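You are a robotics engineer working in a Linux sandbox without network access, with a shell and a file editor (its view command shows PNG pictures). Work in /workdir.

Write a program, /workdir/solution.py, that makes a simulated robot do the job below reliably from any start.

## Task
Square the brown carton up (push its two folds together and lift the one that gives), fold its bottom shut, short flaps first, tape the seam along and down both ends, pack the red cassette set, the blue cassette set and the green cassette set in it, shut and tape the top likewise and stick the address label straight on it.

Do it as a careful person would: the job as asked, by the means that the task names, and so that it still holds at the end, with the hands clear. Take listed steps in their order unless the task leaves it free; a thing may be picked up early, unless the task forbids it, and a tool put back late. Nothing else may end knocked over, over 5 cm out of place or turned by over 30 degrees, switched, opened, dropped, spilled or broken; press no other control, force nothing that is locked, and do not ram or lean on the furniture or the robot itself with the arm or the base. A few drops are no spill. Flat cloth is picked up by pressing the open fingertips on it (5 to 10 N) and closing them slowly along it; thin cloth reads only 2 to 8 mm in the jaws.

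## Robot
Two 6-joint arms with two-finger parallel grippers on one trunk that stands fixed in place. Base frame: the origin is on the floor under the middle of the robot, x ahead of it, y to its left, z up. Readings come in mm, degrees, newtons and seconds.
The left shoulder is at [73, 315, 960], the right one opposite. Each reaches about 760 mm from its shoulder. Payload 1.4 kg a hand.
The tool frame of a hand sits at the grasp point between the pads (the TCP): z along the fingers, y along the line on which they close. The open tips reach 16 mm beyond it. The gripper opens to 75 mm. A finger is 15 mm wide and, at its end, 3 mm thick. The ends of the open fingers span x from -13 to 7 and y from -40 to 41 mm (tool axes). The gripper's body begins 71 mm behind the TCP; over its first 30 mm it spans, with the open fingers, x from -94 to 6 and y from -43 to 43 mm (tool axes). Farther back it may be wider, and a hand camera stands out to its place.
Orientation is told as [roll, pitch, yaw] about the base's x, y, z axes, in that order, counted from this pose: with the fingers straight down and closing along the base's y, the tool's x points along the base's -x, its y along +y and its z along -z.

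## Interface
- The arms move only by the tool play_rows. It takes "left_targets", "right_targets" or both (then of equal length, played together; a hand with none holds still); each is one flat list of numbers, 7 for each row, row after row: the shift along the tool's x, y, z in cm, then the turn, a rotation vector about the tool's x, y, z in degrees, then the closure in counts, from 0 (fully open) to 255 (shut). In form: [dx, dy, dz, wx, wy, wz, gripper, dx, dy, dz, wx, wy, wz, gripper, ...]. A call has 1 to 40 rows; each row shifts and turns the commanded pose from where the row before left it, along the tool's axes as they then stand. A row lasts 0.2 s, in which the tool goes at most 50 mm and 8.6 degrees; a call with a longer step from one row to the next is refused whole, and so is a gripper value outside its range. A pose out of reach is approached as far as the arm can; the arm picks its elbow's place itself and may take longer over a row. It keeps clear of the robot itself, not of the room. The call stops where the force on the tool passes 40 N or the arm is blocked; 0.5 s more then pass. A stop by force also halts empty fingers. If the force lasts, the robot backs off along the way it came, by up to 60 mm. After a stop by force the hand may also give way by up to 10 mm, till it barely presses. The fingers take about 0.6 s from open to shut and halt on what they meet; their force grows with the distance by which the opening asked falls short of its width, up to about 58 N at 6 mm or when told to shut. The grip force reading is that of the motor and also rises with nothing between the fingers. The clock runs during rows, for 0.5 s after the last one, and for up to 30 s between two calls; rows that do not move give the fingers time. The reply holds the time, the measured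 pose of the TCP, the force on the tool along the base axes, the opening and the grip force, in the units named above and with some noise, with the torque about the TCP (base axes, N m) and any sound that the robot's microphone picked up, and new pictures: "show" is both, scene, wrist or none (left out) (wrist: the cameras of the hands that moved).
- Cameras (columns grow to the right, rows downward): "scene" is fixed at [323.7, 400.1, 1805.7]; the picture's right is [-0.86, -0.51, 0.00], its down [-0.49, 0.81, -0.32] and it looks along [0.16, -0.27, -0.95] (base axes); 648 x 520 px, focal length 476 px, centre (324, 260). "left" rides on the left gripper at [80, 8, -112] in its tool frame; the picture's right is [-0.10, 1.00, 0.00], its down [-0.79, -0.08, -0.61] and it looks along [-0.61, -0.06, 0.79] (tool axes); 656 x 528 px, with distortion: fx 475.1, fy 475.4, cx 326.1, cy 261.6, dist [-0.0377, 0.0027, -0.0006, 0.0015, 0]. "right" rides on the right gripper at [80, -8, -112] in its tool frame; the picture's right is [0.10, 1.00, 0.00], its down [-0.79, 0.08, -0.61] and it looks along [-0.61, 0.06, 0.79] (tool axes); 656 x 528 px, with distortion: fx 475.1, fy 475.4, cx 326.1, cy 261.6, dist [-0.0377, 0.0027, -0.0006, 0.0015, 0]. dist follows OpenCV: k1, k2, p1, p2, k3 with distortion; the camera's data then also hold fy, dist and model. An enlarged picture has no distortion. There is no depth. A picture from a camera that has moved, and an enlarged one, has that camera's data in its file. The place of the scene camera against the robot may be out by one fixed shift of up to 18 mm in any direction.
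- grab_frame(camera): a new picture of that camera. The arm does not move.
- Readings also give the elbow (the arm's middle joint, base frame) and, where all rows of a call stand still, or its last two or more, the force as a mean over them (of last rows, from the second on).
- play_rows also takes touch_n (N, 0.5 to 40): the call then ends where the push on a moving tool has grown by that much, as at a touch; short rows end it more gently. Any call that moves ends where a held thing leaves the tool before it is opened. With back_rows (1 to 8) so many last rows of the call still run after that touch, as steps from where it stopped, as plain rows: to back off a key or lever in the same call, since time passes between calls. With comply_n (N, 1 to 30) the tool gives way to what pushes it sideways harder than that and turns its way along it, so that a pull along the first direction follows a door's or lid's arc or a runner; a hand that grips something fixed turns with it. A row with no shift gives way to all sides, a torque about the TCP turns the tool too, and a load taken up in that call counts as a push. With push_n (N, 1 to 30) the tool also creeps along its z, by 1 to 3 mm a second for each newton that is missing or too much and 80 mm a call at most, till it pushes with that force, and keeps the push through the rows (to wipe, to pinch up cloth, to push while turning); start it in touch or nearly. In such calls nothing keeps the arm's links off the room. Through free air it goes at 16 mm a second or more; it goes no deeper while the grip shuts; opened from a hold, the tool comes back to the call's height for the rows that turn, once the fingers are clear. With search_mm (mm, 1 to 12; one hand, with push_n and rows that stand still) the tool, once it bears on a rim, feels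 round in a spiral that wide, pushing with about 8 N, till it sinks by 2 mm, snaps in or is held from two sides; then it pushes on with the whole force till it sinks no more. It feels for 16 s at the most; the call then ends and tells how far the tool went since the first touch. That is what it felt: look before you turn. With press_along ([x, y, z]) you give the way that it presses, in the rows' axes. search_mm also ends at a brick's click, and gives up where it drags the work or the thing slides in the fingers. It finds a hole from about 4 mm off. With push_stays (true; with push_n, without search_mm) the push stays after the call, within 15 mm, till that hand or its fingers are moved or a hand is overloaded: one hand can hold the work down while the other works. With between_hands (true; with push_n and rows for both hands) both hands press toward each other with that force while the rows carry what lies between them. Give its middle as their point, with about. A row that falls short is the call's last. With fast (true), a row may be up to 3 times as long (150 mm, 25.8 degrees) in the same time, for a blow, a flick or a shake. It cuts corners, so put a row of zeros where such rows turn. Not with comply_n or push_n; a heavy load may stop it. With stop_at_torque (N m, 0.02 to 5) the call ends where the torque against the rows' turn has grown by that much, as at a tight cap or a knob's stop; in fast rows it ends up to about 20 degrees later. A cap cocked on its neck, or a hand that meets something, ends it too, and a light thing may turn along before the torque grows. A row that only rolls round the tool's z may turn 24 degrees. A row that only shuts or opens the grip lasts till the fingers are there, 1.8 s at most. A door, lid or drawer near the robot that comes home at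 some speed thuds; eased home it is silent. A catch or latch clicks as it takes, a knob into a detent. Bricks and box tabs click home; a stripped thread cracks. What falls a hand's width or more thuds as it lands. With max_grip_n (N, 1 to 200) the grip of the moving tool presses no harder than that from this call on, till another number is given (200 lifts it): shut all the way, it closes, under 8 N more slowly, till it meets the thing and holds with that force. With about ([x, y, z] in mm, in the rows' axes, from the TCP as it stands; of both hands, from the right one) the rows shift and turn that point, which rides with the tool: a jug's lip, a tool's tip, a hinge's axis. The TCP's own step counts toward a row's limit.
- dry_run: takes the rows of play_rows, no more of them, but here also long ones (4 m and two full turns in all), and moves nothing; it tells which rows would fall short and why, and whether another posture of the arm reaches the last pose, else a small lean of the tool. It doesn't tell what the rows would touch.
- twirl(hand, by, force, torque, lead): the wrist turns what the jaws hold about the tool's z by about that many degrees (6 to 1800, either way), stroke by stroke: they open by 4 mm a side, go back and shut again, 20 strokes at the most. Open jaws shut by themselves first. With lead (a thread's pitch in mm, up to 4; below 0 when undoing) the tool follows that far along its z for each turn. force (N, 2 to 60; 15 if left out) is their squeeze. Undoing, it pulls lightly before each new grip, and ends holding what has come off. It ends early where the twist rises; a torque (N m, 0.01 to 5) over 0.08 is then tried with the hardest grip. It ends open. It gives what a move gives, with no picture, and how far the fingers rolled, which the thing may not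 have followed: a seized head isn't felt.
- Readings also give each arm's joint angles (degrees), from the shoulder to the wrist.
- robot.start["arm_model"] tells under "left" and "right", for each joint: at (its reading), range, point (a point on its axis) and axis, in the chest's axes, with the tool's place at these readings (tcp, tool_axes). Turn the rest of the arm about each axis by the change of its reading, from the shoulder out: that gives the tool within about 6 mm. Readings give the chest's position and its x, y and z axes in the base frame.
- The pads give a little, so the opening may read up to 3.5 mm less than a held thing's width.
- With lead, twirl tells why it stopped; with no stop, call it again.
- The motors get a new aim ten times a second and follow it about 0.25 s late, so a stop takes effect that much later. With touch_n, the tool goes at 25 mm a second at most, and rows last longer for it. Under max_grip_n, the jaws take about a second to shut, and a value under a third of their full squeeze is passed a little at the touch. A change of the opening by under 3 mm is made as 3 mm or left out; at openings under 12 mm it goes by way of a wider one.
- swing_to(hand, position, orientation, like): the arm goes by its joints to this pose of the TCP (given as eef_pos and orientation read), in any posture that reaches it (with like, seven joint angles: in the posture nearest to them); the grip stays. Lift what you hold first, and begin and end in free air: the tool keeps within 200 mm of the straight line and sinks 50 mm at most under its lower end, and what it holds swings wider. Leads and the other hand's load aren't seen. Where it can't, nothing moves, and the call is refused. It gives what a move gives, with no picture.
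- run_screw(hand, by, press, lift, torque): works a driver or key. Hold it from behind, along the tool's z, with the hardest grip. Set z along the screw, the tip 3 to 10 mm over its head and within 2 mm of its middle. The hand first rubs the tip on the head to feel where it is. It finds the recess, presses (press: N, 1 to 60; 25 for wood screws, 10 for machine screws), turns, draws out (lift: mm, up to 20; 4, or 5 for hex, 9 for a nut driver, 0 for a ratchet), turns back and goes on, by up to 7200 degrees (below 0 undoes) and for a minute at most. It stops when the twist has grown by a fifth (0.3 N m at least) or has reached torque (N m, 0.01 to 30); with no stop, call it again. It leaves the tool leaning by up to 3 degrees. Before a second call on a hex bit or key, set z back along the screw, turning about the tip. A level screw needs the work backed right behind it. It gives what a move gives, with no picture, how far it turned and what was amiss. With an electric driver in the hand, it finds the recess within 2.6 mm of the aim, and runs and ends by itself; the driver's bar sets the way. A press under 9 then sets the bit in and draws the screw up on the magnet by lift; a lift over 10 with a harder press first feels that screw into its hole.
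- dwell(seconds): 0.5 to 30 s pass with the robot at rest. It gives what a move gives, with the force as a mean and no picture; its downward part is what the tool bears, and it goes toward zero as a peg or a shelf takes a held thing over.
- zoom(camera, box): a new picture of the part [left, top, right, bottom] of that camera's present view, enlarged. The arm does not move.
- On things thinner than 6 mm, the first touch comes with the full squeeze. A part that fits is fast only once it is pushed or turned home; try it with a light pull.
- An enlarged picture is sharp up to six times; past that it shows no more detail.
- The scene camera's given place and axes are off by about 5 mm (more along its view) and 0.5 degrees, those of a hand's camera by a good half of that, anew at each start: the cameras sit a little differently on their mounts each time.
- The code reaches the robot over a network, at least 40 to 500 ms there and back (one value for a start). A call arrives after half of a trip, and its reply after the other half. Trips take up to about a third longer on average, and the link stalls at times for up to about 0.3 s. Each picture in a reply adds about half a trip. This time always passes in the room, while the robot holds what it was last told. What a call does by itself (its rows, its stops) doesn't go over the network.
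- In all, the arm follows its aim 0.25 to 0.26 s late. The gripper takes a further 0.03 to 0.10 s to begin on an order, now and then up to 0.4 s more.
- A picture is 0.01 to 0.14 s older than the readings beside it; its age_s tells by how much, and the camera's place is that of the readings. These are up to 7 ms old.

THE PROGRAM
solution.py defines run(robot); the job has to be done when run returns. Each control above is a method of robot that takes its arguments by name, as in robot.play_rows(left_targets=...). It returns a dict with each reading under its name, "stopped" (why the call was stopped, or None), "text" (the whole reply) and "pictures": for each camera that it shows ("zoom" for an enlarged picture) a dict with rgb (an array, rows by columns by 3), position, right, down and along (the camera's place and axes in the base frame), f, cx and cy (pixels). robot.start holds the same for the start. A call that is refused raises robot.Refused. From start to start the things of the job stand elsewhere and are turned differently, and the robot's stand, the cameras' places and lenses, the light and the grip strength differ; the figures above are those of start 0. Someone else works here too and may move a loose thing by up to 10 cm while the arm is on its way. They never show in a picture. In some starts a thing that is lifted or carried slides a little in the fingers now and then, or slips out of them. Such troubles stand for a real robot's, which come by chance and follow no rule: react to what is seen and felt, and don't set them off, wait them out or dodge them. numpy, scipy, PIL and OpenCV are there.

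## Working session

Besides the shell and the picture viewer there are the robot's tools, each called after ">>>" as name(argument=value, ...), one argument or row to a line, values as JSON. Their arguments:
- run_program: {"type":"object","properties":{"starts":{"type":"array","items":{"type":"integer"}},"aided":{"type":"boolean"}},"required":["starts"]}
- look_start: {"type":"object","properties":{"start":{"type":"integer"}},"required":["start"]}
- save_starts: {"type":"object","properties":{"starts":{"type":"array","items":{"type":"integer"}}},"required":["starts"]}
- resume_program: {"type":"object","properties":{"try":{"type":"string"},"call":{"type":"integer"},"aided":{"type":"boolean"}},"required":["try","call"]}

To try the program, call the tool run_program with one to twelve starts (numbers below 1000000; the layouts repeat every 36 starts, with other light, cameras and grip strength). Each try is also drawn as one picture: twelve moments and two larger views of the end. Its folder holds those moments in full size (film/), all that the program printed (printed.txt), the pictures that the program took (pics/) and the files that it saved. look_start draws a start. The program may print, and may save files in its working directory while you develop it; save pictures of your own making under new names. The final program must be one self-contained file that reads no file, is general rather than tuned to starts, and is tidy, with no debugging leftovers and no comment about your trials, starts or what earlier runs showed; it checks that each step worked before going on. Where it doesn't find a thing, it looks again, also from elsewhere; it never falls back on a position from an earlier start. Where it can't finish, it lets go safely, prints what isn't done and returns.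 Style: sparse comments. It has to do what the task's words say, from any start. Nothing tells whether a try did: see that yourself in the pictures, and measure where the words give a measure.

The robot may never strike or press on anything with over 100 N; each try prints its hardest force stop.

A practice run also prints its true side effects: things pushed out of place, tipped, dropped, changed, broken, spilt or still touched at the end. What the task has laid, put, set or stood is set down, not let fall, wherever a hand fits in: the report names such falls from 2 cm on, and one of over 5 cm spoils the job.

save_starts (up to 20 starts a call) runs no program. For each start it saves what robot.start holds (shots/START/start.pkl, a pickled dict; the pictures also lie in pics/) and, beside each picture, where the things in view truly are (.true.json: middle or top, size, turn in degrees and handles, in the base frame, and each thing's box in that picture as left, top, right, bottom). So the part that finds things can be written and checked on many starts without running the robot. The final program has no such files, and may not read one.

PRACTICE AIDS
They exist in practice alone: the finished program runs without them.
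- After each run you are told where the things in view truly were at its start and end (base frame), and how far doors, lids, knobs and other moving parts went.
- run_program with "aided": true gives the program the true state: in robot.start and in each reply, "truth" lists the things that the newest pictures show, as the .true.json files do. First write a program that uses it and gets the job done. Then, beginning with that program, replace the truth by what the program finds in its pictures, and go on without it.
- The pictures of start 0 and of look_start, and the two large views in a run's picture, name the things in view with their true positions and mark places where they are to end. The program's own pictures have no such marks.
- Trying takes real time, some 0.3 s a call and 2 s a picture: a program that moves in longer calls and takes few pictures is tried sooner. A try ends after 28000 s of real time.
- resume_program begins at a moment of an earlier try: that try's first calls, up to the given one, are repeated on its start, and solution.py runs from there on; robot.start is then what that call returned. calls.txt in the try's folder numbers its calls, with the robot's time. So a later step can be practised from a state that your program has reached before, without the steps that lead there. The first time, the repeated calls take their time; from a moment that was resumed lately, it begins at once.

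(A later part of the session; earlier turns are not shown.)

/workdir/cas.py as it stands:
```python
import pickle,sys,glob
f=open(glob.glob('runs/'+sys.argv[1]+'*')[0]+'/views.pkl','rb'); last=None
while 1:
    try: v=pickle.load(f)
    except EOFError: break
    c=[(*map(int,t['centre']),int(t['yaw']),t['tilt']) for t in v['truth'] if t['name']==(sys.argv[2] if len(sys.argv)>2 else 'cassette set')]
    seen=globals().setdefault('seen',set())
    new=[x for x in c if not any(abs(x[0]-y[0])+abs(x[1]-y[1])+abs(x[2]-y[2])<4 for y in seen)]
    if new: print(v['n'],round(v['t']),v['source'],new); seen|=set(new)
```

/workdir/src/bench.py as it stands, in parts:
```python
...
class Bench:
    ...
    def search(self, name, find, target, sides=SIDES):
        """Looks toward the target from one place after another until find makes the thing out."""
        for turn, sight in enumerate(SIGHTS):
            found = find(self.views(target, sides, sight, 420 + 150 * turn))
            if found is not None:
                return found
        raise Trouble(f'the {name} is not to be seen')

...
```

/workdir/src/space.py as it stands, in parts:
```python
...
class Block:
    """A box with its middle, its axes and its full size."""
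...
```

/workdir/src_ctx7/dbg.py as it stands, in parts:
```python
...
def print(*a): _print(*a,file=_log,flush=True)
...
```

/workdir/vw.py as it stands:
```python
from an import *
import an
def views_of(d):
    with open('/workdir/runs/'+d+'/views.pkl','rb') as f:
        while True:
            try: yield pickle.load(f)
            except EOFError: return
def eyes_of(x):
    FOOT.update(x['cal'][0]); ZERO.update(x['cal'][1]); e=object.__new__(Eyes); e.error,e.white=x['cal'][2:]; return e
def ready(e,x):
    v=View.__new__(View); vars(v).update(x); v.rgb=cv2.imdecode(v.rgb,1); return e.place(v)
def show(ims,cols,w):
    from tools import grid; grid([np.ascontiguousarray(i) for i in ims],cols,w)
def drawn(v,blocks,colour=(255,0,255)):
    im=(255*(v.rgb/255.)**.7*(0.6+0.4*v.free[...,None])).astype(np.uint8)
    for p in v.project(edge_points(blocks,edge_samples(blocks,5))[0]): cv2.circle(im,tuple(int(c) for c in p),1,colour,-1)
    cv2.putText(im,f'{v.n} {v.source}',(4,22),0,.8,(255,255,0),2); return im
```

View /tmp/m.png

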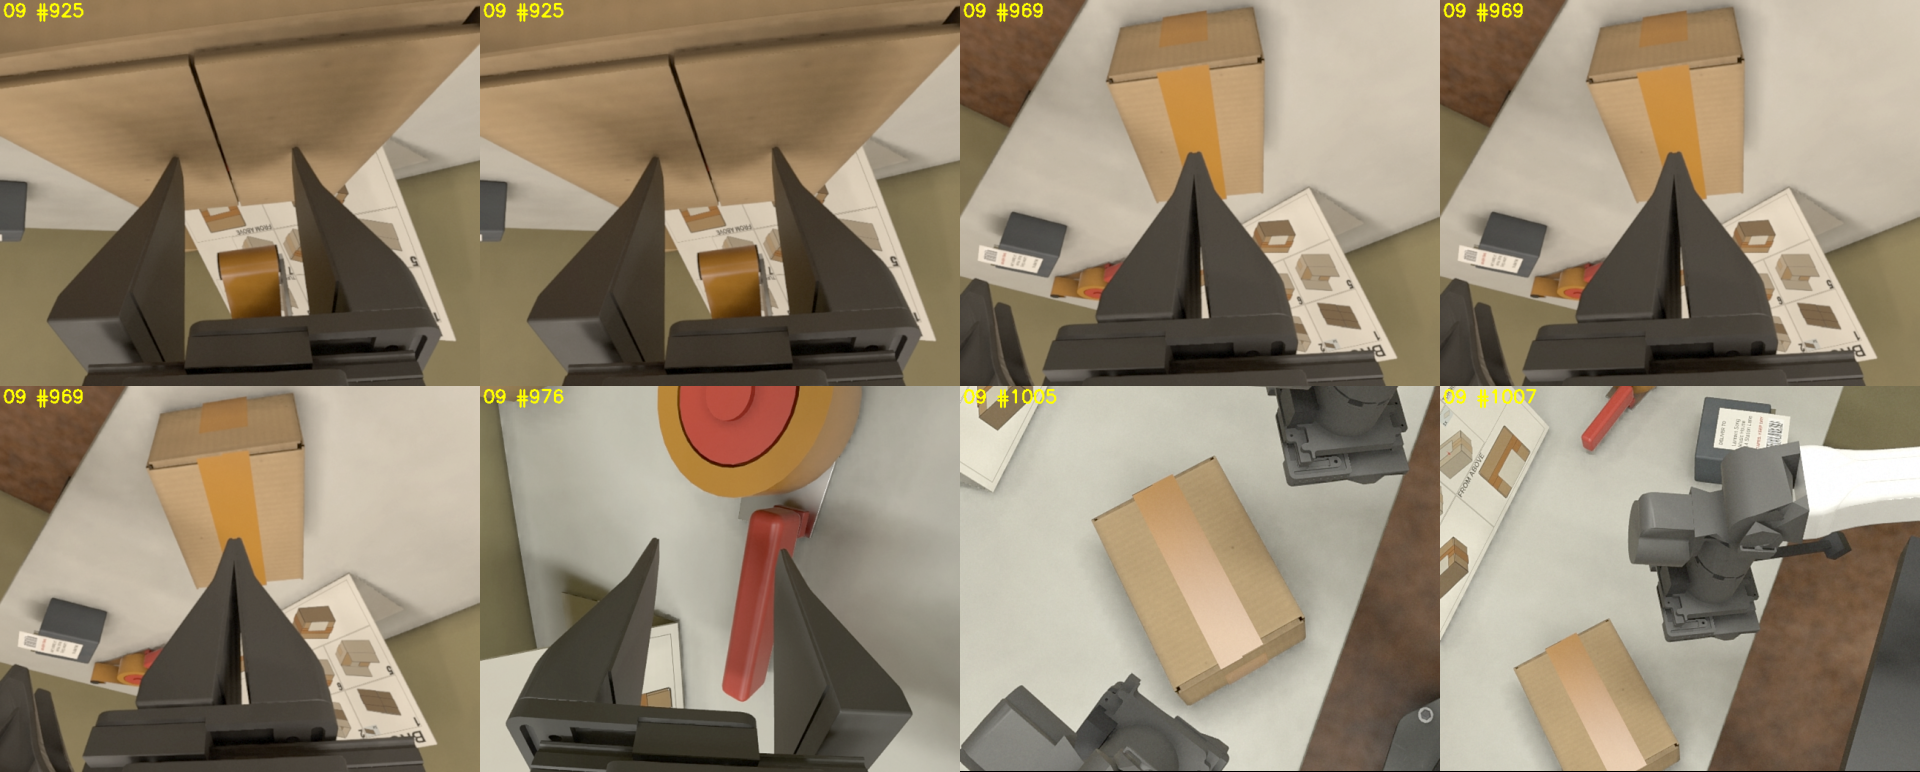

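```bash
cd /workdir && cat > ta3.py <<'E'
import re,glob,sys
for f in sorted(glob.glob(sys.argv[1])):
    L=[l for l in open(f).read().split('\n') if not l.startswith('   call')]; k=0
    for i,l in enumerate(L):
        if '(-70 12 38' in l:
            k+=1
            if k>int(sys.argv[2]): break
            out=[]
            for j in range(i,i+12,2):
                m=re.search(r'roller \((.*?)\).*F \[(.*?)\]',L[j]); n=re.search(r'slip \[(.*?)\] miss \[(.*?)\] \((.*?)\)',L[j+1])
                if not m or not n: break
                r=[float(x) for x in m[1].split()]; s=[float(x) for x in n[1].split()]
                out.append('%4.0f %2.0f %3.0f'%tuple(a+b for a,b in zip(r,s))+(' F'+' '.join('%2.0f'%float(x) for x in m[2].split()) if j==i+4 else '')+' r%d'%n[3].count('rip'))
            print(f[10:].split('/')[0][4:],' | '.join(out[:3]+out[4:]),'+',re.search(r'\((.*?)\)$',L[i+7])[1][:3] if len(out)>3 else '')
E
python3 ta3.py 'runs/08[13]_*/log.txt' 3
```

```text
24  -72  2  12 r5 | -109 -4 -10 r1 | -128 -2 -20 F-0 -0 -3 r0 | -116 -4 -21 r0 | -116 -6 -52 r1 + rip
25  -69 -0  14 r5 |  -96 -2  13 r1 | -128 -2 -17 F-0  0 -4 r0 | -114 -6 -18 r0 | -114 -6 -50 r1 + rip
25  -68  1  12 r5 | -109 -5  -6 r1 | -127  1 -18 F 0 -1 -3 r0 | -116 -1 -18 r0 | -116 -2 -49 r2 + rip
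26  -73  2  14 r4 | -108 -2  -7 r1 | -131 -0 -16 F 0 -1 -3 r0 | -115 -4 -17 r0 | -115 -6 -48 r1 + rip
26  -71 -6  12 r4 | -107 -8  -3 r1 | -128 -12 -19 F 0 -0 -4 r0 | -115 -12 -18 r0 | -116 -14 -51 r2 + rip
29  -72  4  15 r5 | -114  5  -6 r1 | -130  0 -19 F-0 -0 -4 r0 | -113 -3 -19 r0 | -114 -4 -48 r1 + rip
29  -75  6  16 r5 | -113  7  -4 r0 | -136  3 -18 F 1 -0 -4 r0 | -115 -4 -16 r0 | -115 -5 -46 r1 + rip
29  -76  0  16 r5 | -107  2   1 r0 | -131  0 -10 F 1 -0 -3 r0 | -113 -6  -8 r0 | -114 -6 -39 r1 + rip
30  -71  3  12 r4 |  -97  5  12 r1 | -129  1 -19 F 0 -1 -3 r0 | -116 -2 -18 r0 | -116 -5 -52 r1 + rip
30  -77  0  15 r4 | -109 -0  -2 r1 | -134 -0 -12 F-0 -0 -2 r0 | -116 -6 -12 r0 | -116 -8 -44 r1 + rip
31  -74  4  11 r5 |  -96  6  12 r1 | -132  2 -18 F 0 -0 -3 r0 | -116 -2 -19 r0 | -116 -2 -49 r1 + rip
31  -74  2   9 r5 |  -96  4  12 r1 | -132  2 -19 F 0  0 -3 r0 | -116  0 -17 r0 | -116 -2 -51 r2 + rip
32  -68  4  14 r5 | -108  2  -5 r1 | -126 -0 -19 F 0  0 -4 r0 | -111 -4 -18 r0 | -111 -6 -49 r1 + rip
33  -74  7  14 r5 |  -98  7  13 r1 | -130  4 -17 F-0 -0 -3 r0 | -114 -2 -17 r0 | -114 -3 -49 r1 + rip
34  -76 -2  12 r5 | -107 -10 -10 r0 | -131 -4 -16 F 1 -0 -3 r0 | -116 -8 -16 r1 | -116 -12 -47 r1 + rip
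34  -69 -4  12 r4 | -111 -16 -17 r1 | -124 -10 -18 F-0  0 -4 r0 | -115 -8 -20 r0 | -116 -12 -53 r2 + rip
35  -77  0  14 r4 | -106 -2  -2 r1 | -132 -2 -16 F 1 -2 -4 r0 | -115 -8 -14 r0 | -115 -8 -46 r1 + rip
35  -74  2  14 r5 | -110 -4  -7 r1 | -130 -2 -13 F 0 -1 -3 r0 | -110 -12 -13 r0 | -110 -12 -43 r1 + rip
35  -74  4  14 r5 | -110 -2  -9 r1 | -129  2 -14 F 1 -2 -3 r0 | -115 -0 -15 r1 | -115 -2 -46 r2 + rip
108  -72  5  15 r4 | -109  2  -4 r1 | -130  3 -15 F 1 -1 -3 r0 | -113 -2 -16 r1 | -114 -4 -45 r1 + rip
108  -71  2  15 r4 | -111 -2 -11 r1 | -129 -0 -20 F 1 -1 -4 r0 | -113 -6 -19 r0 | -114 -6 -49 r1 + rip
108  -73  4  13 r4 | -108  4  -1 r1 | -130  2 -16 F 1 -1 -3 r0 | -115 -1 -17 r0 | -116 -2 -48 r2 + rip
109  -76  0  14 r4 | -110  0  -1 r1 | -134 -1 -14 F 1 -2 -3 r0 | -116 -7 -13 r0 | -116 -7 -43 r1 + rip
109  -74  1  14 r4 | -110 -3  -6 r1 | -131 -3 -16 F 0 -1 -4 r0 | -115 -6 -16 r0 | -116 -7 -47 r1 + rip
109  -76  0  14 r4 | -108 -2  -3 r1 | -130 -3 -15 F 0  0 -4 r0 | -114 -6 -16 r1 | -115 -8 -47 r1 + rip
110  -73 -0  13 r4 | -110 -4  -9 r1 | -130  0 -15 F 0  0 -4 r0 | -115 -0 -15 r0 | -116 -2 -46 r1 + rip
110  -74 -1  12 r4 | -111 -5 -10 r1 | -130  1 -13 F 0  1 -4 r0 | -115 -1 -11 r0 | -116 -3 -44 r1 + rip
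110  -73  6  12 r4 | -109  6  -3 r1 | -130  4 -21 F-0 -0 -2 r0 | -116  2 -18 r0 | -115 -0 -52 r2 + rip
111  -73  2  13 r4 | -107  1  -0 r1 | -129 -3 -17 F 0  0 -4 r0 | -112 -7 -18 r0 | -112 -9 -47 r1 + rip
111  -73  5  15 r4 | -111  2  -5 r1 | -130  1 -17 F 1 -2 -4 r0 | -116 -3 -16 r1 | -116 -4 -47 r2 + rip
112  -73  4  15 r4 | -110  0  -8 r1 | -130 -2 -18 F 1  0 -4 r0 | -112 -6 -18 r0 | -113 -8 -49 r1 + rip
113  -74  0  14 r5 | -107 -2  -2 r1 | -130 -2 -16 F 0  0 -3 r0 | -112 -8 -16 r0 | -112 -9 -45 r1 + rip
113  -74 -2  14 r4 | -106 -2  -2 r1 | -130 -4 -16 F 0 -0 -2 r0 | -115 -6 -18 r0 | -116 -6 -47 r2 + rip
114  -73  1  14 r4 | -102  3   9 r1 | -130 -1 -16 F-0 -1 -2 r0 | -115 -3 -16 r1 | -116 -5 -48 r1 + rip
114  -69 -1  14 r5 |  -98 -2  13 r1 | -127 -4 -15 F 0  1 -4 r0 | -116 -5 -16 r1 | -116 -7 -49 r2 + rip
115  -72  2  13 r4 | -112 -0  -6 r1 | -132  2 -17 F-0 -0 -3 r0 | -116 -2 -15 r0 | -117 -4 -47 r1 + rip
115  -73  3  14 r5 | -109 -1  -7 r1 | -130  1 -18 F 0 -0 -3 r0 | -114 -4 -17 r0 | -114 -5 -48 r1 + rip
115  -71 -3  15 r4 | -110 -6  -5 r1 | -127 -4 -14 F 0  0 -2 r0 | -115 -6 -15 r0 | -116 -8 -46 r1 + rip
116  -76  6  14 r5 | -111 -2 -10 r0 | -134  8 -15 F 0 -0 -2 r0 | -115  2 -14 r0 | -116  2 -45 r1 + rip
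116  -71  2  14 r4 | -109 -6 -12 r1 | -130 -0 -18 F 0  1 -2 r0 | -114 -2 -18 r0 | -115 -4 -48 r1 + rip
116  -72 -1  14 r5 | -110 -8  -8 r1 | -129 -2 -14 F-0 -0 -4 r0 | -116 -6 -15 r0 | -117 -8 -49 r2 + rip
117  -73  1  14 r4 | -108 -4  -7 r1 | -130  1 -17 F 0  1 -3 r0 | -115 -5 -19 r0 | -115 -6 -51 r1 + rip
117  -68  0  12 r5 | -110 -8 -10 r1 | -126 -2 -20 F 0 -0 -2 r0 | -115 -4 -21 r0 | -116 -6 -53 r2 + rip
118  -73  4  14 r5 | -113  4  -5 r1 | -134  4 -13 F 0 -0 -3 r0 | -115 -4 -14 r0 | -116 -4 -45 r1 + rip
118  -73  2  12 r4 | -108 -3  -8 r1 | -130 -1 -16 F-1  0 -2 r0 | -115 -4 -16 r0 | -116 -6 -50 r2 + rip
119  -77  3  13 r5 | -107 -2  -8 r0 | -135  2 -16 F 1 -2 -3 r0 | -115 -6 -18 r0 | -116 -8 -48 r1 + rip
119  -73  6  14 r4 | -110 -1 -11 r1 | -129  3 -17 F 0 -1 -2 r0 | -116  0 -19 r0 | -116 -1 -47 r2 + rip
```

```bash
cd /workdir && python3 cas.py 083_start112 | cut -c1-200 | tail -14; grep -nE 'pick|put|clear|glance|>>' runs/083_start112/log.txt | head -32 | cut -c1-130;  grep -nE -B7 -A3 'STOP' runs/083_start116/log.txt | cut -c1-170
```

```text
1 0 scene [(507, 121, 776, -166, 0), (522, 195, 776, 177, 0), (324, 311, 776, 40, 0)]
123 223 left [(506, 380, 776, -150, 0)]
139 258 left [(423, 421, 776, -150, 0)]
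435 787 left [(307, 361, 776, 120, 0)]
499 915 left [(482, 432, 776, -149, 0)]
518 954 left [(263, 425, 776, 90, 0)]
532 977 left [(262, 422, 776, 90, 0)]
650 1189 left [(261, 419, 776, 90, 0)]
1:>> 0 survey the table
3:>> 1 find the things
9:>> 2 make room
12:clear blue (blue red) 821 611 584
13:pick blue 3 0 [ 0.  0. 26.] [-0.21  0.   -0.98] 6.8 [499.5 380. ]
14:put [-1.4  3.2 -3.6] 36.4 14.5
15:clear red (red) 821 426 426
16:pick red 0 0 [ 0.  0. 26.] [ 0.21  0.   -0.98] 13.0 [419.5 420. ]
17:put [-0.5  1.  -2.4] 36.4 14.0
27:>> 3 open the carton
41:>> 4 stand it up
49:>> 5 square it
57:>> 6 fold the bottom shut
71:>> 7 tape the bottom
127:>> 8 turn it over
128:clear green (green) 699 238 238
129:pick green 0 0 [ 0.  0. 26.] [ 0.  0. -1.] 13.0 [299.5 360. ]
130:put [-1.   0.2 -1.5] 36.4 13.9
167:>> 9 pack it
168:pick red 1 0 [-18.   0.  26.] [ 0.24  0.   -0.97] 1.9 [478.3  39.7]
169:pick red 1 0 [-18.   0.  26.] [ 0.12  0.   -0.99] -1.9 [478.3  39.7]
170:clear red (red) 1341 549 549
171:pick red 0 0 [ 0.  0. 26.] [ 0.  0. -1.] -1.7 [459.5 440. ]
172:clear blue (blue green red) 1341 524 524
173:pick blue 3 0 [ 0.  0. 26.] [-0.21  0.   -0.98] -1.8 [539.5 200. ]
174:clear green (green red blue) 1341 703 703
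175:pick green 0 0 [ 0.  0. 26.] [ 0.  0. -1.] 13.0 [259.5 420. ]
176:put [ 0.2 -1.5 -1.3] 36.7 9.0
177:clear red (red blue) 1341 644 644
178:pick red 0 0 [ 0.  0. 26.] [ 0.  0. -1.] -1.7 [299.5 560. ]
179:clear green (green blue red) 1341 703 703
180:pick green 0 0 [ 0.  0. 26.] [ 0.  0. -1.] 13.0 [259.5 420. ]
25-under 4.7 [335.6 -11.9   6.5] [   0.  -112.4    3.7]
26-  #195 lifted (l (-18 6 -20) (0 0 7) 74.4) (r (0 -2 -1) (1 0 -1) 0.0)
27-  seen [448.   72.1 746.1] -109.0 2 [0. 0. 0. 0.] | W 2.0  ([445.   74.  746.5]) ((-109.0 0))
28-glance red [279.9 317.4 776. ] [292.8 320.3 758.5]
29-bring [ 470.8  138.3 -109. ] [ 460.  135. -105.] True 1
30-push 3.4 ([ 0.18 -0.39 -0.9 ] [ 0.1  -0.03 -0.99])
31-moved? [ 0.6 -0.2 -1.1 -0.2] 99.5 1840
32:STOP 382.1 stopped in row 25 (right hand): the arm was blocked (hand on something outside); the commanded pose is now the measured one
33-  #229 over (l (0 0 0) (2 6 4) 0.0) (r (0 0 0) (1 1 0) 0.0)
34-resync right [ 0.2  1.4 -4.2  6.6  0.8 -2. ]
35-  seen [438.1  89.6 746.1] -114.3 2 [0. 0. 0. 0.] | W 2.0  ([435.5  92.  746.5]) ((-114.0 0))
36-bring [ 466.8  153.4 -114.3] [ 460.  135. -105.] False 5
37-slide 13.5 [ 466.8  153.4 -114.3] [ 460.  135. -105.]
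38-moved? [ 1.6  1.3 -1.4 -0.1] 99.3 1390
39-  seen [444.9  71.2 746.1] -105.4 2 [0. 0. 0. 0.] | W 2.0  ([442.5  74.5 746.5]) ((-105.0 0))
40-bring [ 463.5  138.6 -105.4] [ 460.  135. -105.] True 1
41-part 9.0 [ 0.5   0.5  -0.71] [ 0.69 -0.19 -0.69]
42-moved? [ 1.3  1.7 -1.3 -0.3] 96.9 2230
43:STOP 473.6 stopped in row 2 (left hand): the force on the tool passed its limit at 56 N (the readings are from after the stop); the commanded pose is now the measured 
44-ledge 2.6 5.3 2.4 [  -0.1 -106.6    5. ]
45-under 5.5 [334.4 -13.7   7. ] [  -1.3 -108.     3.9]
46-  #312 lifted (l (-21 5 -18) (-2 0 11) 74.2) (r (1 9 8) (0 -3 -2) 0.0)
47-  seen [453.4  74.5 749.2] -106.8 4.5 [0. 0. 0. 0.] | W 4.9  ([450.5  76.  750. ]) ((-107.0 0))
48-glance red [292.8 320.3 758.5] [282.4 317.9 776. ]
49-bring [ 473.5  141.3 -106.8] [ 460.  135. -105.] True 1
50-push 3.6 ([ 0.19 -0.38 -0.9 ] [ 0.2  -0.06 -0.98])
51-moved? [ 0.28 -0.66 -0.47 -0.24] 98.9 1900
52-  #347 over (l (0 -2 -4) (-2 2 1) 0.0) (r (5 9 4) (-2 -3 4) 0.0)
53-REACH , approached as far as the arm can: row 2 (row 2: joint 4 at its end (1 is at the shoulder); short by 12.0 mm and 0.0 degrees) right_eef_pos: [406.1, -67.5, 898
54:STOP 563.0 out of reach
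55-  seen [462.2 113.5 806.7] -109.6 64.2 [0. 0. 0. 0.] | W 64.3  ([459.5 117.5 807. ]) ((-110.0 0))
56-== checkpoint 3 call 356 t 572.3 cpu 136.5
57->> 4 stand it up
```

```bash
cd /workdir && awk '$2>=440 && $2<=505' runs/083_start116/calls.txt | awk '{printf "%s:%.1f%s ",$1,$2-p,($4=="play_rows"?"":substr($4,1,1)); p=$2}'; echo; grep -h -B3 'passed its limit' runs/07[5-9]*/log.txt runs/08*/log.txt | cut -c1-130 | tail -24; ls runs/083_start116/ runs/083_start116/film; sed -n 60,158p src/kin.py
```

```text
269:440.0z 270:6.1 271:3.2 272:1.2d 273:0.2g 274:1.3d 275:0.2g 276:0.4z 277:1.7 278:1.1 279:1.2 280:1.1 281:1.1 282:1.2 283:1.1 284:1.1 285:1.2 286:1.0 287:1.2 288:1.1 289:1.1 290:1.2 291:1.1 292:1.1 293:1.2 294:1.2 295:1.1 296:0.9 297:1.0 298:0.9 299:1.1 300:0.9 301:1.2 302:0.9 303:0.9 304:1.1 305:0.9 306:1.1 307:1.2 308:2.3 309:1.3 310:0.9 311:1.9 312:5.0 313:2.1 314:2.3 315:1.3 
part 8.2 [ 0.51  0.49 -0.71] [ 0.72 -0.02 -0.69]
moved? [-0.67  0.07 -0.54  0.1 ] 98.3 2370
STOP 322.4 stopped in row 2 (right hand): the force on the tool passed its limit at 43 N (the readings are from after the stop); t
--
first -0.8 [-76.6  71.7  90. ] [[-0.5   0.01 -0.87] [ 0.    1.    0.01] [ 0.87  0.   -0.5 ]]
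  #582 first W 88.9 Bb:90 Fb:90 Lb:90 Bt:-22 Ft:69 Lt:89 Rt:88 ([469.5 -26.5 790. ]) ((-39.0 90)) (l (-1 0 -5) (0 0 2) 3.0) (r (0 
second 15.0 [[-0.   -0.87 -0.5 ] [-1.   -0.    0.  ] [ 0.    0.5  -0.87]]
STOP 995.4 stopped in row 7 (right hand): the force on the tool passed its limit at 47 N (the readings are from after the stop); t
  #585 second 31 W 88.9 Bb:90 Fb:90 Lb:90 Rb:90 Bt:-22 Ft:68 Lt:89 Rt:88 ([473.  -21.5 790. ]) ((-38.0 90)) (l (0 0 0) (1 3 2) 3.0
     left moved [-1.3  4.   0.8] right off [ -8.4 -56.1   7.6] F [ 0.2 -2.9  3.6] [-0.6  2.9  1.8]
STOP 996.9 stopped in row 3 (right hand): the force on the tool passed its limit at 47 N (the readings are from after the stop); t
  #587 second 51 W 88.9 Bb:90 Fb:90 Lb:90 Rb:90 Bt:-16 Ft:65 Lt:88 Rt:88 ([479.5  -8.  790. ]) ((-34.0 90)) (l (0 0 0) (1 2 1) 3.0
     left moved [-6.7 12.9  3.2] right off [ -9.4 -63.4  14.8] F [-0.3 -1.  -0.2] [-0.4  2.3  0.6]
STOP 999.0 stopped in row 6 (right hand): the force on the tool passed its limit at 41 N (the readings are from after the stop) (h
--
bring [423.4  32.6 -93.9] [460. 110. -90.] False 9
clear blue (blue red) 583 300 300
pick blue 7 0 [ 0.  0. 26.] [ 0.  0. -1.] 13.0 [209.5 500. ]
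STOP 196.3 stopped in row 4 (left hand): the force on the tool passed its limit at 40 N (the readings are from after the stop); th
--
bring [ 463.5  138.6 -105.4] [ 460.  135. -105.] True 1
part 9.0 [ 0.5   0.5  -0.71] [ 0.69 -0.19 -0.69]
moved? [ 1.3  1.7 -1.3 -0.3] 96.9 2230
STOP 473.6 stopped in row 2 (left hand): the force on the tool passed its limit at 56 N (the readings are from after the stop); th
runs/083_start116/:
calls.txt
ck_0.pkl
ck_1.pkl
ck_10.pkl
ck_11.pkl
ck_12.pkl
ck_2.pkl
ck_3.pkl
ck_4.pkl
ck_5.pkl
ck_6.pkl
ck_7.pkl
ck_8.pkl
ck_9.pkl
film
film.png
log.txt
pics
printed.txt
solution.py
views.pkl

runs/083_start116/film:
00_0s.png
01_46s.png
02_95s.png
03_178s.png
04_287s.png
05_446s.png
06_622s.png
07_814s.png
08_1015s.png
09_1250s.png
10_1541s.png
11_1889s.png


def rot(axis, deg):
    """Rotation matrix, or a stack of them for an array of angles."""
    k = np.cross(np.eye(3), unit(axis))
    deg = np.asarray(deg, float)[..., None, None]
    return np.eye(3) + sin(deg) * k + (1 - cos(deg)) * (k @ k)


def rotvec(R):
    return np.degrees(Rot.from_matrix(R).as_rotvec())


def from_rotvec(w):
    return Rot.from_rotvec(np.radians(w)).as_matrix()


def from_rpy(rpy):
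    return Rot.from_euler('xyz', rpy, degrees=True).as_matrix() @ DOWN


def frame(z, y):
    """Tool axes with the fingers along z, closing as nearly as can be along y."""
    z = unit(z)
    y = unit(y - z * (z @ y))
    return np.column_stack([np.cross(y, z), y, z])


def forward(side, q):
    """TCP, tool axes and the (origin, axes) of upper arm, forearm and wrist, for one or many postures."""
    s, q = SIGN[side], np.moveaxis(np.asarray(q, float), -1, 0)
    R0 = FOOT_AXES @ rot(Z, s * q[0])
    shoulder = FOOT[side] + R0 @ vec(20, 0, 0)
    R1 = R0 @ rot(Y, q[1])
    elbow = shoulder + R1 @ vec(0, 0, UPPER)
    R2 = R1 @ rot(Y, q[2] - 90)
    wrist = elbow + R2 @ vec(245, 0, 60)
    R3 = R2 @ rot(Y, q[3])
    R5 = R3 @ rot(Z, -s * (q[4] - 90)) @ rot(X, s * q[5])
    tcp = wrist + R3 @ vec(74, 0, 0) + R5 @ vec(166.3, 0, -44)
    return tcp, R5 @ AHEAD, ((shoulder, R1), (elbow, R2), (wrist, R3))


def inverse(side, p, R):
    """Joint angles for one or many poses, and the degrees left to the nearest limit."""
    s = SIGN[side]
    x, y, z = np.moveaxis((p - R @ vec(44, 0, 166.3) - FOOT[side]) @ FOOT_AXES, -1, 0)
    azimuth = np.degrees(np.arctan2(y, x))
    M = rot(Z, -azimuth) @ FOOT_AXES.T @ R @ AHEAD.T
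    pitch = wrap(np.degrees(np.arctan2(-M[..., 2, 0], M[..., 0, 0])) - 60) + 60
    yaw = np.degrees(np.arcsin(np.clip(M[..., 1, 0], -1, 1)))
    M = rot(Z, -yaw) @ rot(Y, -pitch) @ M
    roll = np.degrees(np.arctan2(M[..., 2, 1], M[..., 1, 1]))
    r, h = np.hypot(x, y) - 20 - 74 * cos(pitch), z + 74 * sin(pitch)
    d = np.hypot(r, h)
    bend = np.arccos(np.clip((d * d - UPPER ** 2 - FORE ** 2) / (2 * UPPER * FORE), -1, 1))
    lean = np.degrees(np.arctan2(r, h) - np.arctan2(FORE * np.sin(bend), UPPER + FORE * np.cos(bend)))
    elbow = np.degrees(bend + FORE_ANGLE)
    q = np.stack([s * azimuth, lean, elbow, pitch - lean - elbow + 90, 90 - s * yaw, s * roll], -1)
    room = np.minimum(q - ZERO[side] - LIMITS[:, 0], LIMITS[:, 1] + ZERO[side] - q).min(-1)
    return q, np.minimum(room, (UPPER + FORE - d) / 2)


def read_joints(side, p, R):
    """The joints' readings that go with a pose as the robot tells it."""
    return inverse(side, FOOT[side] + FOOT_AXES @ (p - READ_FOOT[side]), FOOT_AXES @ R)[0]


def read_pose(side, q):
    """The pose that the robot tells for these readings of its joints."""
    p, R, _ = forward(side, q)
    return READ_FOOT[side] + (p - FOOT[side]) @ FOOT_AXES, FOOT_AXES.T @ R


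def jacobian(side, q):
    """Shift in mm and turn in degrees of the tool for each degree of each joint."""
    p, R, _ = forward(side, np.vstack([q, q + 0.01 * np.eye(6)]))
    return np.hstack([p[1:] - p[0], rotvec(R[1:] @ R[0].T)]).T / 0.01


def torques(side, q, force, at):
    """The joints' torques with which the tool's point at pushes with force."""
    return jacobian(side, q).T @ np.concatenate([np.degrees(force), np.cross(forward(side, q)[1] @ at, force)]) / 1000


def yielding(side, q, force, at):
    """By how many degrees the soft joints give way under that push."""
    return np.degrees(torques(side, q, force, at) / STIFFNESS)


def droop(side, q, weight=None):
    """What weight bends the joints by beyond their readings."""
    return -FLEX * sum(torques(side, q, *w) for w in (HAND_WEIGHT, weight) if w is not None)


def braced(side, p, R, force, at=TIP):
    """The pose to ask for so that the soft joints hold the tool at (p, R) while its point at pushes with force."""
    q = inverse(side, p, R)[0]
    return forward(side, q + yielding(side, q, force, at))[:2]
```

```bash
cd /workdir && for f in runs/08[13]_*/log.txt; do grep -E -A1 ' lifted \(l| lifted W| over \(l| over W' $f | grep seen | sed -E 's/.*\] [-0-9.]+ ([0-9.]+) \[.*W ([0-9.]+).*/\1\/\2/' | tr '\n' ' '; grep -c ledge $f | tr '\n' ' '; echo " ${f:14:4}"; done; grep -h ledge runs/083_start11{6,0,3}/log.txt
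```

```text
5.5/5.5 66.1/66.3 1  24/l
6.5/5.9 65.0/63.1 1  25/l
6.4/5.6 65.4/65.9 1  26/l
0  27/l
6.8/5.5 64.5/64.6 69.1/69.1 1  28/l
3.3/2.0 68.0/66.6 1  29/l
63.9/64.0 1  30/l
6.7/6.2 64.3/62.6 1  31/l
3.2/2.0 63.9/63.9 1  32/l
5.3/5.2 65.4/65.7 1  33/l
6.5/5.9 64.3/64.6 1  34/l
5.9/5.1 62.7/62.8 1  35/l
5.9/5.7 62.2/62.2 1  108/
5.7/6.2 7.9/8.3 8.5/8.9 63.4/62.8 3  109/
5.5/6.7 61.6/62.0 1  110/
6.2/6.3 63.7/64.1 1  111/
5.9/6.2 64.2/62.9 1  112/
4.8/5.0 65.7/65.9 1  113/
2.7/2.0 60.8/61.4 1  114/
6.1/6.6 1  115/
2/2.0 4.5/4.9 2  116/
5.1/5.7 65.7/65.4 1  117/
5.9/5.4 63.7/64.0 1  118/
6.1/6.2 64.3/64.2 1  119/
ledge 1.7 5.3 3.2 [   0.  -106.7    5. ]
ledge 2.6 5.3 2.4 [  -0.1 -106.6    5. ]
ledge -1.3 5.3 3.1 [  -0.2 -106.7    1.9]
ledge 1.6 5.3 3.6 [   0.3 -107.5    5.2]
```

```bash
cd /workdir && cat > t13.py <<'E'
from vw import *
vs=[x for x in views_of('083_start119') if 683<=x['n']<=730]
print([(x['n'],x['source']) for x in vs])
ims=[]
for x in vs[:8]:
    e=eyes_of(x); v=ready(e,x); t=[t for t in x['truth'] if t['name']=='address label']
    ims.append(drawn(v,[Block((502,-45,790),-40,(208,148,96))]))
show(ims,4,480)
E
python3 t13.py; grep -h 'in hand' runs/08[13]*/log.txt | cut -c1-150
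```

```text
[(689, 'left'), (690, 'scene'), (695, 'left'), (696, 'scene'), (702, 'left'), (703, 'scene'), (708, 'left'), (709, 'scene'), (722, 'left'), (724, 'right'), (725, 'scene'), (726, 'scene'), (727, 'scene')]
in hand [ 3.2 -4.7 -2.3 -6.6  0.5 -0.4] 61.5 [493.9 -75.9 906.9] (((497.0 -77.0 900.0) -120.0 49))
in hand [-0.2 -3.4 -2.  -6.4  0.2  0. ] 69.6 [486.9 -12.4 904.3] (((483.0 -13.0 897.0) -105.0 50))
in hand [-0.8 -7.2 -2.9 -6.8  0.5  0.1] 100.0 [448.8 -46.6 905.6] (((463.0 -46.0 900.0) -128.0 49))
in hand [-1.4 -7.1 -0.  -9.1  0.2  1.1] 66.7 [488.1 -86.1 909.5] (((495.0 -83.0 901.0) -110.0 49))
in hand None 60.0 None (((508.0 -16.0 897.0) -111.0 50))
in hand None 60.0 None (((509.0 -16.0 901.0) -111.0 49))
in hand None 60.0 None (((507.0 -18.0 897.0) -110.0 50))
in hand None 60.0 None (((507.0 -17.0 895.0) -110.0 50))
in hand None 60.0 None (((506.0 -67.0 899.0) -120.0 50))
in hand None 60.0 None (((508.0 -71.0 899.0) -120.0 49))
in hand None 60.0 None (((508.0 -70.0 899.0) -120.0 49))
in hand None 60.0 None (((509.0 -69.0 899.0) -120.0 49))
in hand None 60.0 None (((484.0 -72.0 898.0) -125.0 49))
in hand None 60.0 None (((485.0 -71.0 902.0) -125.0 49))
in hand [-2.1 -4.7 -2.8 -6.4  0.4 -0.9] 78.5 [481.8 -71.1 906.6] (((485.0 -72.0 901.0) -125.0 49))
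in hand [-1.7 -0.2 -4.2 -6.6  1.2 -0.5] 68.2 [481.9 -84.  900.7] (((489.0 -83.0 898.0) -129.0 49))
in hand None 60.0 None (((479.0 -76.0 898.0) -127.0 50))
in hand None 60.0 None (((481.0 -79.0 898.0) -125.0 49))
in hand [ 3.  -5.8 -3.4 -6.9  0.1 -1.3] 70.7 [475.3 -77.5 904.7] (((481.0 -80.0 898.0) -126.0 50))
in hand None 60.0 None (((486.0 1.0 899.0) -115.0 49))
in hand None 60.0 None (((485.0 -3.0 897.0) -114.0 50))
in hand None 60.0 None (((487.0 -1.0 898.0) -114.0 49))
in hand [-0.9 -5.8 -2.7 -6.3 -0.2  0.7] 74.4 [494.4   4.6 906.1] (((489.0 -1.0 898.0) -115.0 49))
in hand [ 1.1 -4.3 -5.6 -6.8 -0.3 -0.4] 89.7 [487.5   7.8 902.6] (((485.0 9.0 899.0) -109.0 49))
in hand [ 0.2 -4.9 -2.8 -6.6  0.3 -1.1] 64.5 [491.8  -9.3 904.5] (((503.0 -11.0 896.0) -114.0 49))
in hand [-2.9 -3.1 -2.2 -6.8  0.1 -0.3] 66.7 [482.2 -70.9 902.4] (((492.0 -65.0 896.0) -125.0 50))
in hand None 60.0 None (((502.0 -69.0 898.0) -130.0 49))
in hand None 60.0 None (((503.0 -68.0 899.0) -130.0 49))
in hand None 60.0 None (((502.0 -69.0 898.0) -130.0 49))
in hand None 60.0 None (((502.0 -69.0 899.0) -130.0 49))
```

View /tmp/m.png

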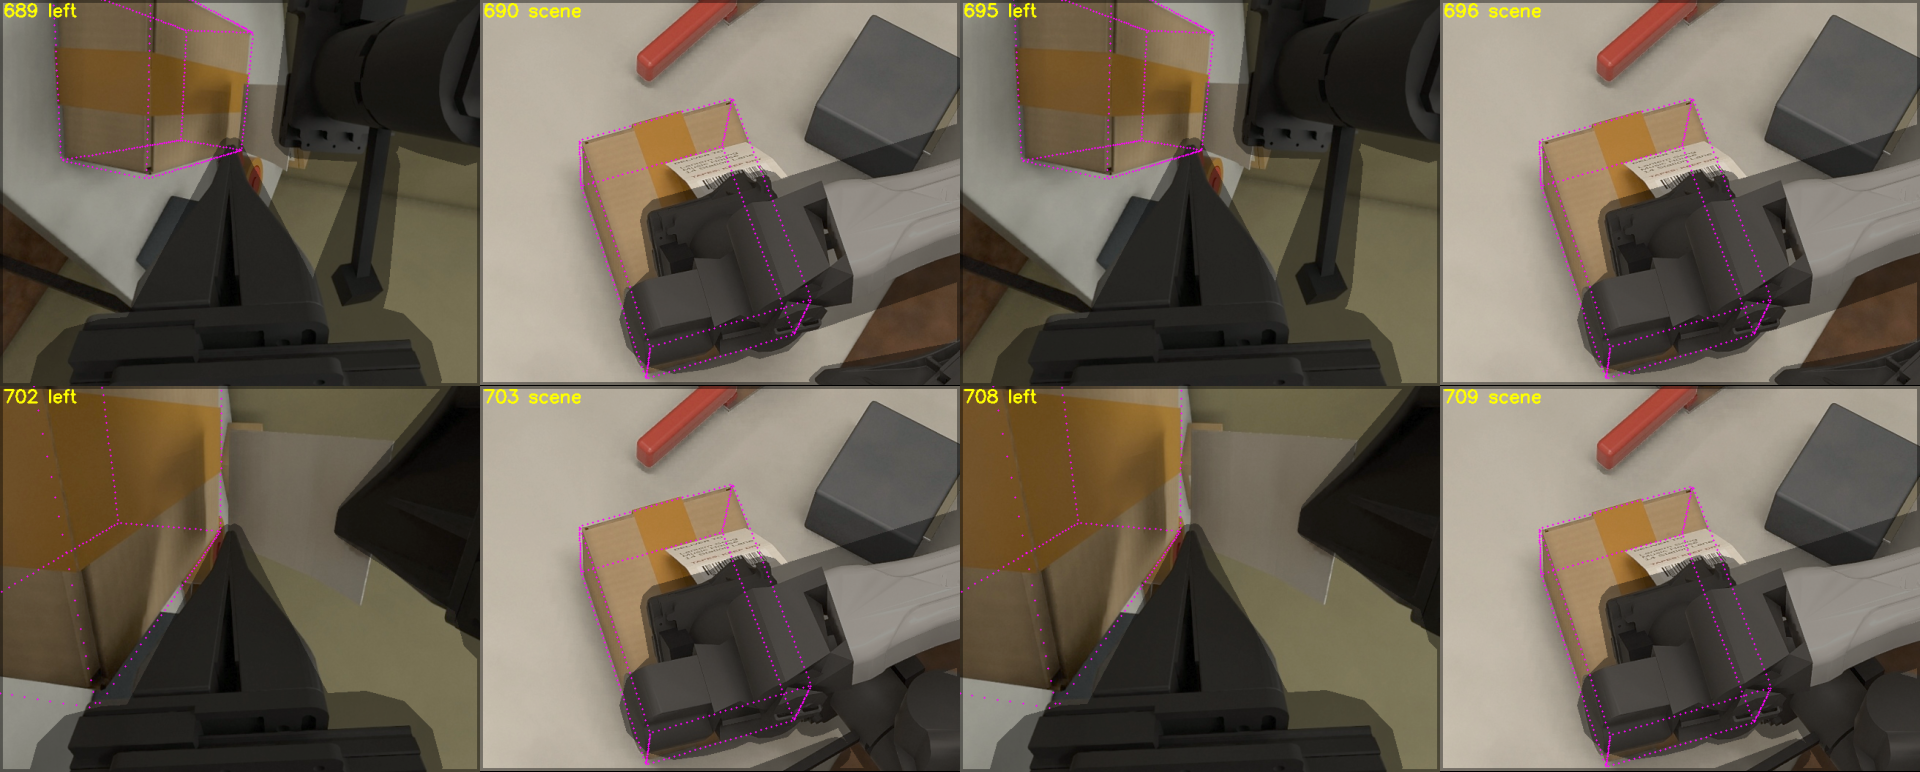

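```bash
cd /workdir && for f in runs/07*/log.txt runs/08*/log.txt; do awk -v f=$f '/>> .*label/{on=1} on&&/held thing/{print f; c=6} c>0{print; c--}' $f; done | cut -c1-170 | head -30; echo; grep -h -E 'held thing' runs/08[13]*/log.txt | wc -l; grep -E -B3 -A8 'held thing' runs/083_start1{08,19}/log.txt | cut -c19-150 | head -48
```

```text
runs/077_start13/log.txt
STOP 1306.0 stopped in row 6 (right hand): the held thing left the tool; the commanded pose is now the measured one
TROUBLE Slipped('a thing keeps slipping out of the fingers') stick_label peel_label play
  lift 0.1 (91.3)
  seen [459.6 -32.1 789.2] 4.2 92.1 [91.5 94.8 93.4 95.9] | W 87.7 Bb:90 Fb:90 Lb:90 Bt:90 Ft:90 Lt:90 Rt:90 ([470.  -27.5 790. ]) ((-176.0 90))
label grip (60 15 1) 6
label grip (60 15 1) 6

14
log.txt->> 11 tape the top
log.txt-gun [ 651.1 -306.   -84.7] [ 649.6 -305.2  -84.9]
log.txt-gun reach 13.0 3.0
log.txt:STOP 1192.6 stopped in row 6 (right hand): the held thing left the tool; the commanded pose is now the measured one
log.txt-holds? 0.0
log.txt-  lift 0.2 (94.5)
log.txt-  seen [486.5 -46.9 790. ] -34.7 90.8 [83.3 92.7 37.1 45.3] | W 89.5 Fb:90 Rb:90 Bt:38 Ft:43 Lt:86 Rt:86 ([490.  -47.5 790. 
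log.txt-gun [ 637.  -296.6  -79.3] [ 637.5 -295.4  -81.3]
log.txt-gun reach 7.9 3.5
log.txt-gun lifted 21.8
log.txt-hold 8.0 [[-0.77  0.   -0.64] [-0.    1.   -0.  ] [ 0.64 -0.   -0.77]]
log.txt-moved? [ 0.1 -3.5 -3.2  0.8] 96.6 1190

log.txt-put [-0.4 -0.5 -1.8] 36.3 13.4
log.txt-clear blue (blue) 327 145 145
log.txt-pick blue 1 0 [ 0.  0. 26.] [-0.42  0.   -0.91] 13.0 [454.5 540. ]
log.txt:STOP 276.9 stopped in row 4 (left hand): the held thing left the tool; the commanded pose is now the measured one
log.txt-holds? 0.0
log.txt-pick blue 1 0 [ 0.  0. 26.] [-0.42  0.   -0.91] 10.8 [454.5 540. ]
log.txt-put [-0.8 -2.4 -1.7] 36.3 13.4
log.txt-slide 13.8 [490.3  51.1 -79.5] [520. 135. -90.]
log.txt-moved? [-1.1 -0.3  1.2  0.8] 91.4 1750
log.txt-  seen [519.5  60.  746.1] -90.2 2.0 [0. 0. 0. 0.] | W 2.0  ([526.   65.  746.5]) ((-89.0 0))
log.txt-bring [519.7 129.9 -90.2] [520. 135. -90.] True 1
log.txt-== checkpoint 2 call 193 t 362.0 cpu 57.0

log.txt->> 11 tape the top
log.txt-gun [ 627.  -346.9 -104.1] [ 621.  -346.1 -105.5]
log.txt-gun reach 15.5 1.7
log.txt:STOP 1189.9 stopped in row 1 (right hand): the held thing left the tool; the commanded pose is now the measured one
log.txt-holds? 33.5
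log.txt-gun lifted 21.7
log.txt-hold 8.0 [[-0.77 -0.   -0.64] [-0.    1.   -0.  ] [ 0.64 -0.   -0.77]]
log.txt-moved? [-0.9 -1.5 -1.2 -0.2] 100.0 1030
log.txt-  #625 held (l (-19 19 -23) (-2 1 16) 47.7) (r (0 0 1) (0 0 -5) 21.7)
log.txt-tips [-25.1  -2.9  48.5]
log.txt-seam 1.0 0.0 0.5
log.txt-roller -6.0 0.6
```

```bash
cd /workdir && sed -n '/>> 2/,/>> 4/p' runs/083_start109/log.txt | cut -c1-150; grep -h -B2 -A1 -E 'out of reach' runs/083_start11{0,3}/log.txt | cut -c1-200 | head -20
```

```text
>> 2 make room
  seen [ 526.6 -242.5  746.1] -76.4 2 [0. 0. 0. 0.] | W 2.0  ([ 522.5 -246.   746.5]) ((-76.0 0))
bring [ 510.1 -174.5  -76.4] [500. -40. -82.] False 13
clear green (green blue red) 329 329 98
pick green 0 0 [ 0.  0. 26.] [ 0.  0. -1.] 7.4 [364.5 420. ]
put [ 1.6 -0.3 -4.2] 36.2 14.1
clear blue (blue red) 329 202 44
pick blue 1 -22 [ 0.  0. 26.] [-0.77  0.   -0.64] 7.3 [564.5 440. ]
put [ -7.7   0.3 -10.9] 36.5 11.0
clear red (red) 329 86 3
pick red 1 0 [ 0.  0. 26.] [-0.62  0.   -0.79] 13.0 [444.5 400. ]
resync left [-0.1 -0.9  1.7 -0.6 -0.1 -0.1]
put [-0.2 -0.8 -2.3] 36.2 14.9
slide 13.5 [ 510.1 -174.5  -76.4] [500. -40. -82.]
moved? [-0.7  -0.7  -0.45  0.2 ] 81.0 1470
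  seen [ 509.4 -112.5  746.1] -81.9 2 [0. 0. 0. 0.] | W 2.0  ([ 506.5 -115.   746.5]) ((-82.0 0))
bring [499.6 -43.3 -81.9] [500. -40. -82.] True 1
== checkpoint 2 call 177 t 287.1 cpu 57.4
>> 3 open the carton
bring [499.6 -43.3 -81.9] [500. -40. -82.] True 1
part 10.0 [ 0.26  0.66 -0.71] [ 0.76  0.11 -0.64]
moved? [ 0.99 -0.39 -0.36 -0.29] 97.7 2220
ledge 2.4 5.3 3.0 [  -0.5 -110.     5.4]
under 4.7 [335.2 -14.5   5.8] [  -0.4 -111.9    3.5]
  #220 lifted (l (-11 -2 -16) (0 -1 9) 74.5) (r (-8 11 8) (3 -4 -1) 0.0)
  seen [ 513.  -108.6  750.7] -82.5 5.7 [0. 0. 0. 0.] | W 6.2  ([ 509.5 -111.   751.5]) ((-83.0 0))
bring [503.9 -39.5 -82.5] [500. -40. -82.] True 1
push 13.0 ([ 0.04 -0.31 -0.95] [ 0.21  0.03 -0.98])
moved? [ 0.21 -0.3   0.35 -0.34] 99.5 2020
  #255 over (l (0 2 -11) (1 -1 3) 0.0) (r (0 2 -1) (0 0 0) 0.0)
resync left [ 0.4  0.8 -1.9  0.9  0.2  0.2]
  seen [504.9 -65.6 747. ] -83.2 2.7 [0. 0. 0. 0.] | W 2.8  ([502.  -68.5 747. ]) ((-83.0 0))
bring [496.6   3.8 -83.2] [500. -40. -82.] True 1
part 10.0 [ 0.28  0.65 -0.71] [ 0.76  0.09 -0.64]
moved? [ 0.9  -1.   -0.1  -0.31] 99.1 2250
ledge 2.3 5.3 3.2 [   0.6 -110.4    5.5]
under 5.1 [334.6 -15.5   5.9] [   0.5 -112.2    4.3]
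  #308 lifted (l (-11 -1 -16) (0 -1 8) 74.5) (r (-5 3 3) (2 -2 -2) 0.0)
  seen [508.1 -64.2 753.4] -83.0 7.9 [0. 0. 0. 0.] | W 8.3  ([504.  -66.5 754. ]) ((-83.0 0))
bring [499.6   4.6 -83. ] [500. -40. -82.] True 1
push 13.0 ([ 0.04 -0.31 -0.95] [ 0.21  0.03 -0.98])
moved? [-0.06  0.06  0.16 -0.31] 99.5 2120
STOP 527.0 stopped in row 27 (right hand): the arm was blocked (hand on something outside); the commanded pose is now the measured one
  #342 over (l (0 0 0) (0 0 -1) 0.0) (r (0 0 0) (0 0 0) 0.0)
resync right [ 0.8  0.4 -0.6  1.9  2.5 -0.2]
  seen [496.9 -22.2 748.6] -84.7 4.0 [0. 0. 0. 0.] | W 4.3  ([494.  -24.5 749. ]) ((-85.0 0))
bring [490.5  47.3 -84.7] [500. -40. -82.] True 1
part 10.0 [ 0.3   0.64 -0.71] [ 0.76  0.07 -0.64]
moved? [ 0.76 -0.25  0.64 -0.14] 95.0 2220
ledge 2.8 5.3 2.8 [  -0.5 -107.9    5.6]
under 4.6 [333.5 -17.3   6. ] [   0.6 -110.3    4.5]
  #394 lifted (l (-11 1 -15) (0 0 7) 74.2) (r (-3 2 3) (1 -1 -2) 0.0)
  seen [498.5 -20.5 754.1] -84.9 8.5 [0. 0. 0. 0.] | W 8.9  ([495.  -23.  754.5]) ((-85.0 0))
bring [492.3  48.4 -84.9] [500. -40. -82.] True 1
push 13.0 ([ 0.03 -0.31 -0.95] [ 0.21  0.02 -0.98])
moved? [ 0.32 -0.14 -0.49 -0.2 ] 100.0 2090
  #428 over (l (-2 -1 -2) (-1 0 2) 0.0) (r (1 4 1) (1 -1 1) 0.0)
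  seen [496.1  20.1 806.3] -85.6 63.4 [0. 0. 0. 0.] | W 62.8  ([492.5  19.  806. ]) ((-86.0 0))
== checkpoint 3 call 437 t 661.9 cpu 109.4
>> 4 stand it up
first 7.0 [-88.3  70.7 104. ] [[-0.31  0.02 -0.95] [-0.    1.    0.02] [ 0.95  0.01 -0.31]]
REACH , approached as far as the arm can: row 3 (row 3: joint 4 at its end (1 is at the shoulder); short by 12.0 mm and 0.0 degrees) right joints allow a turn about t
STOP 536.9 out of reach
  #317 first (l (-2 1 -4) (2 -2 1) 2.9) (r (0 0 0) (1 0 1) 74.8)
--
>> 0 survey the table
REACH , approached as far as the arm can: row 18 (row 18: the arm would meet the robot's body; short by 7.0 mm and 7.0 degrees) right_eef_pos: [276.9, -479.8, 1074.3]
STOP 80.1 out of reach
REACH , approached as far as the arm can: row 1 (row 1: the arm would meet the robot's body; short by 6.0 mm and 6.0 degrees) right_eef_pos: [276.9, -479.8, 1074.3] r
STOP 80.9 out of reach
REACH , approached as far as the arm can: row 1 (row 1: the arm would meet the robot's body; short by 6.0 mm and 6.0 degrees) right_eef_pos: [276.9, -479.8, 1074.3] r
STOP 81.6 out of reach
== checkpoint 0 call 99 t 133.9 cpu 17.1
```

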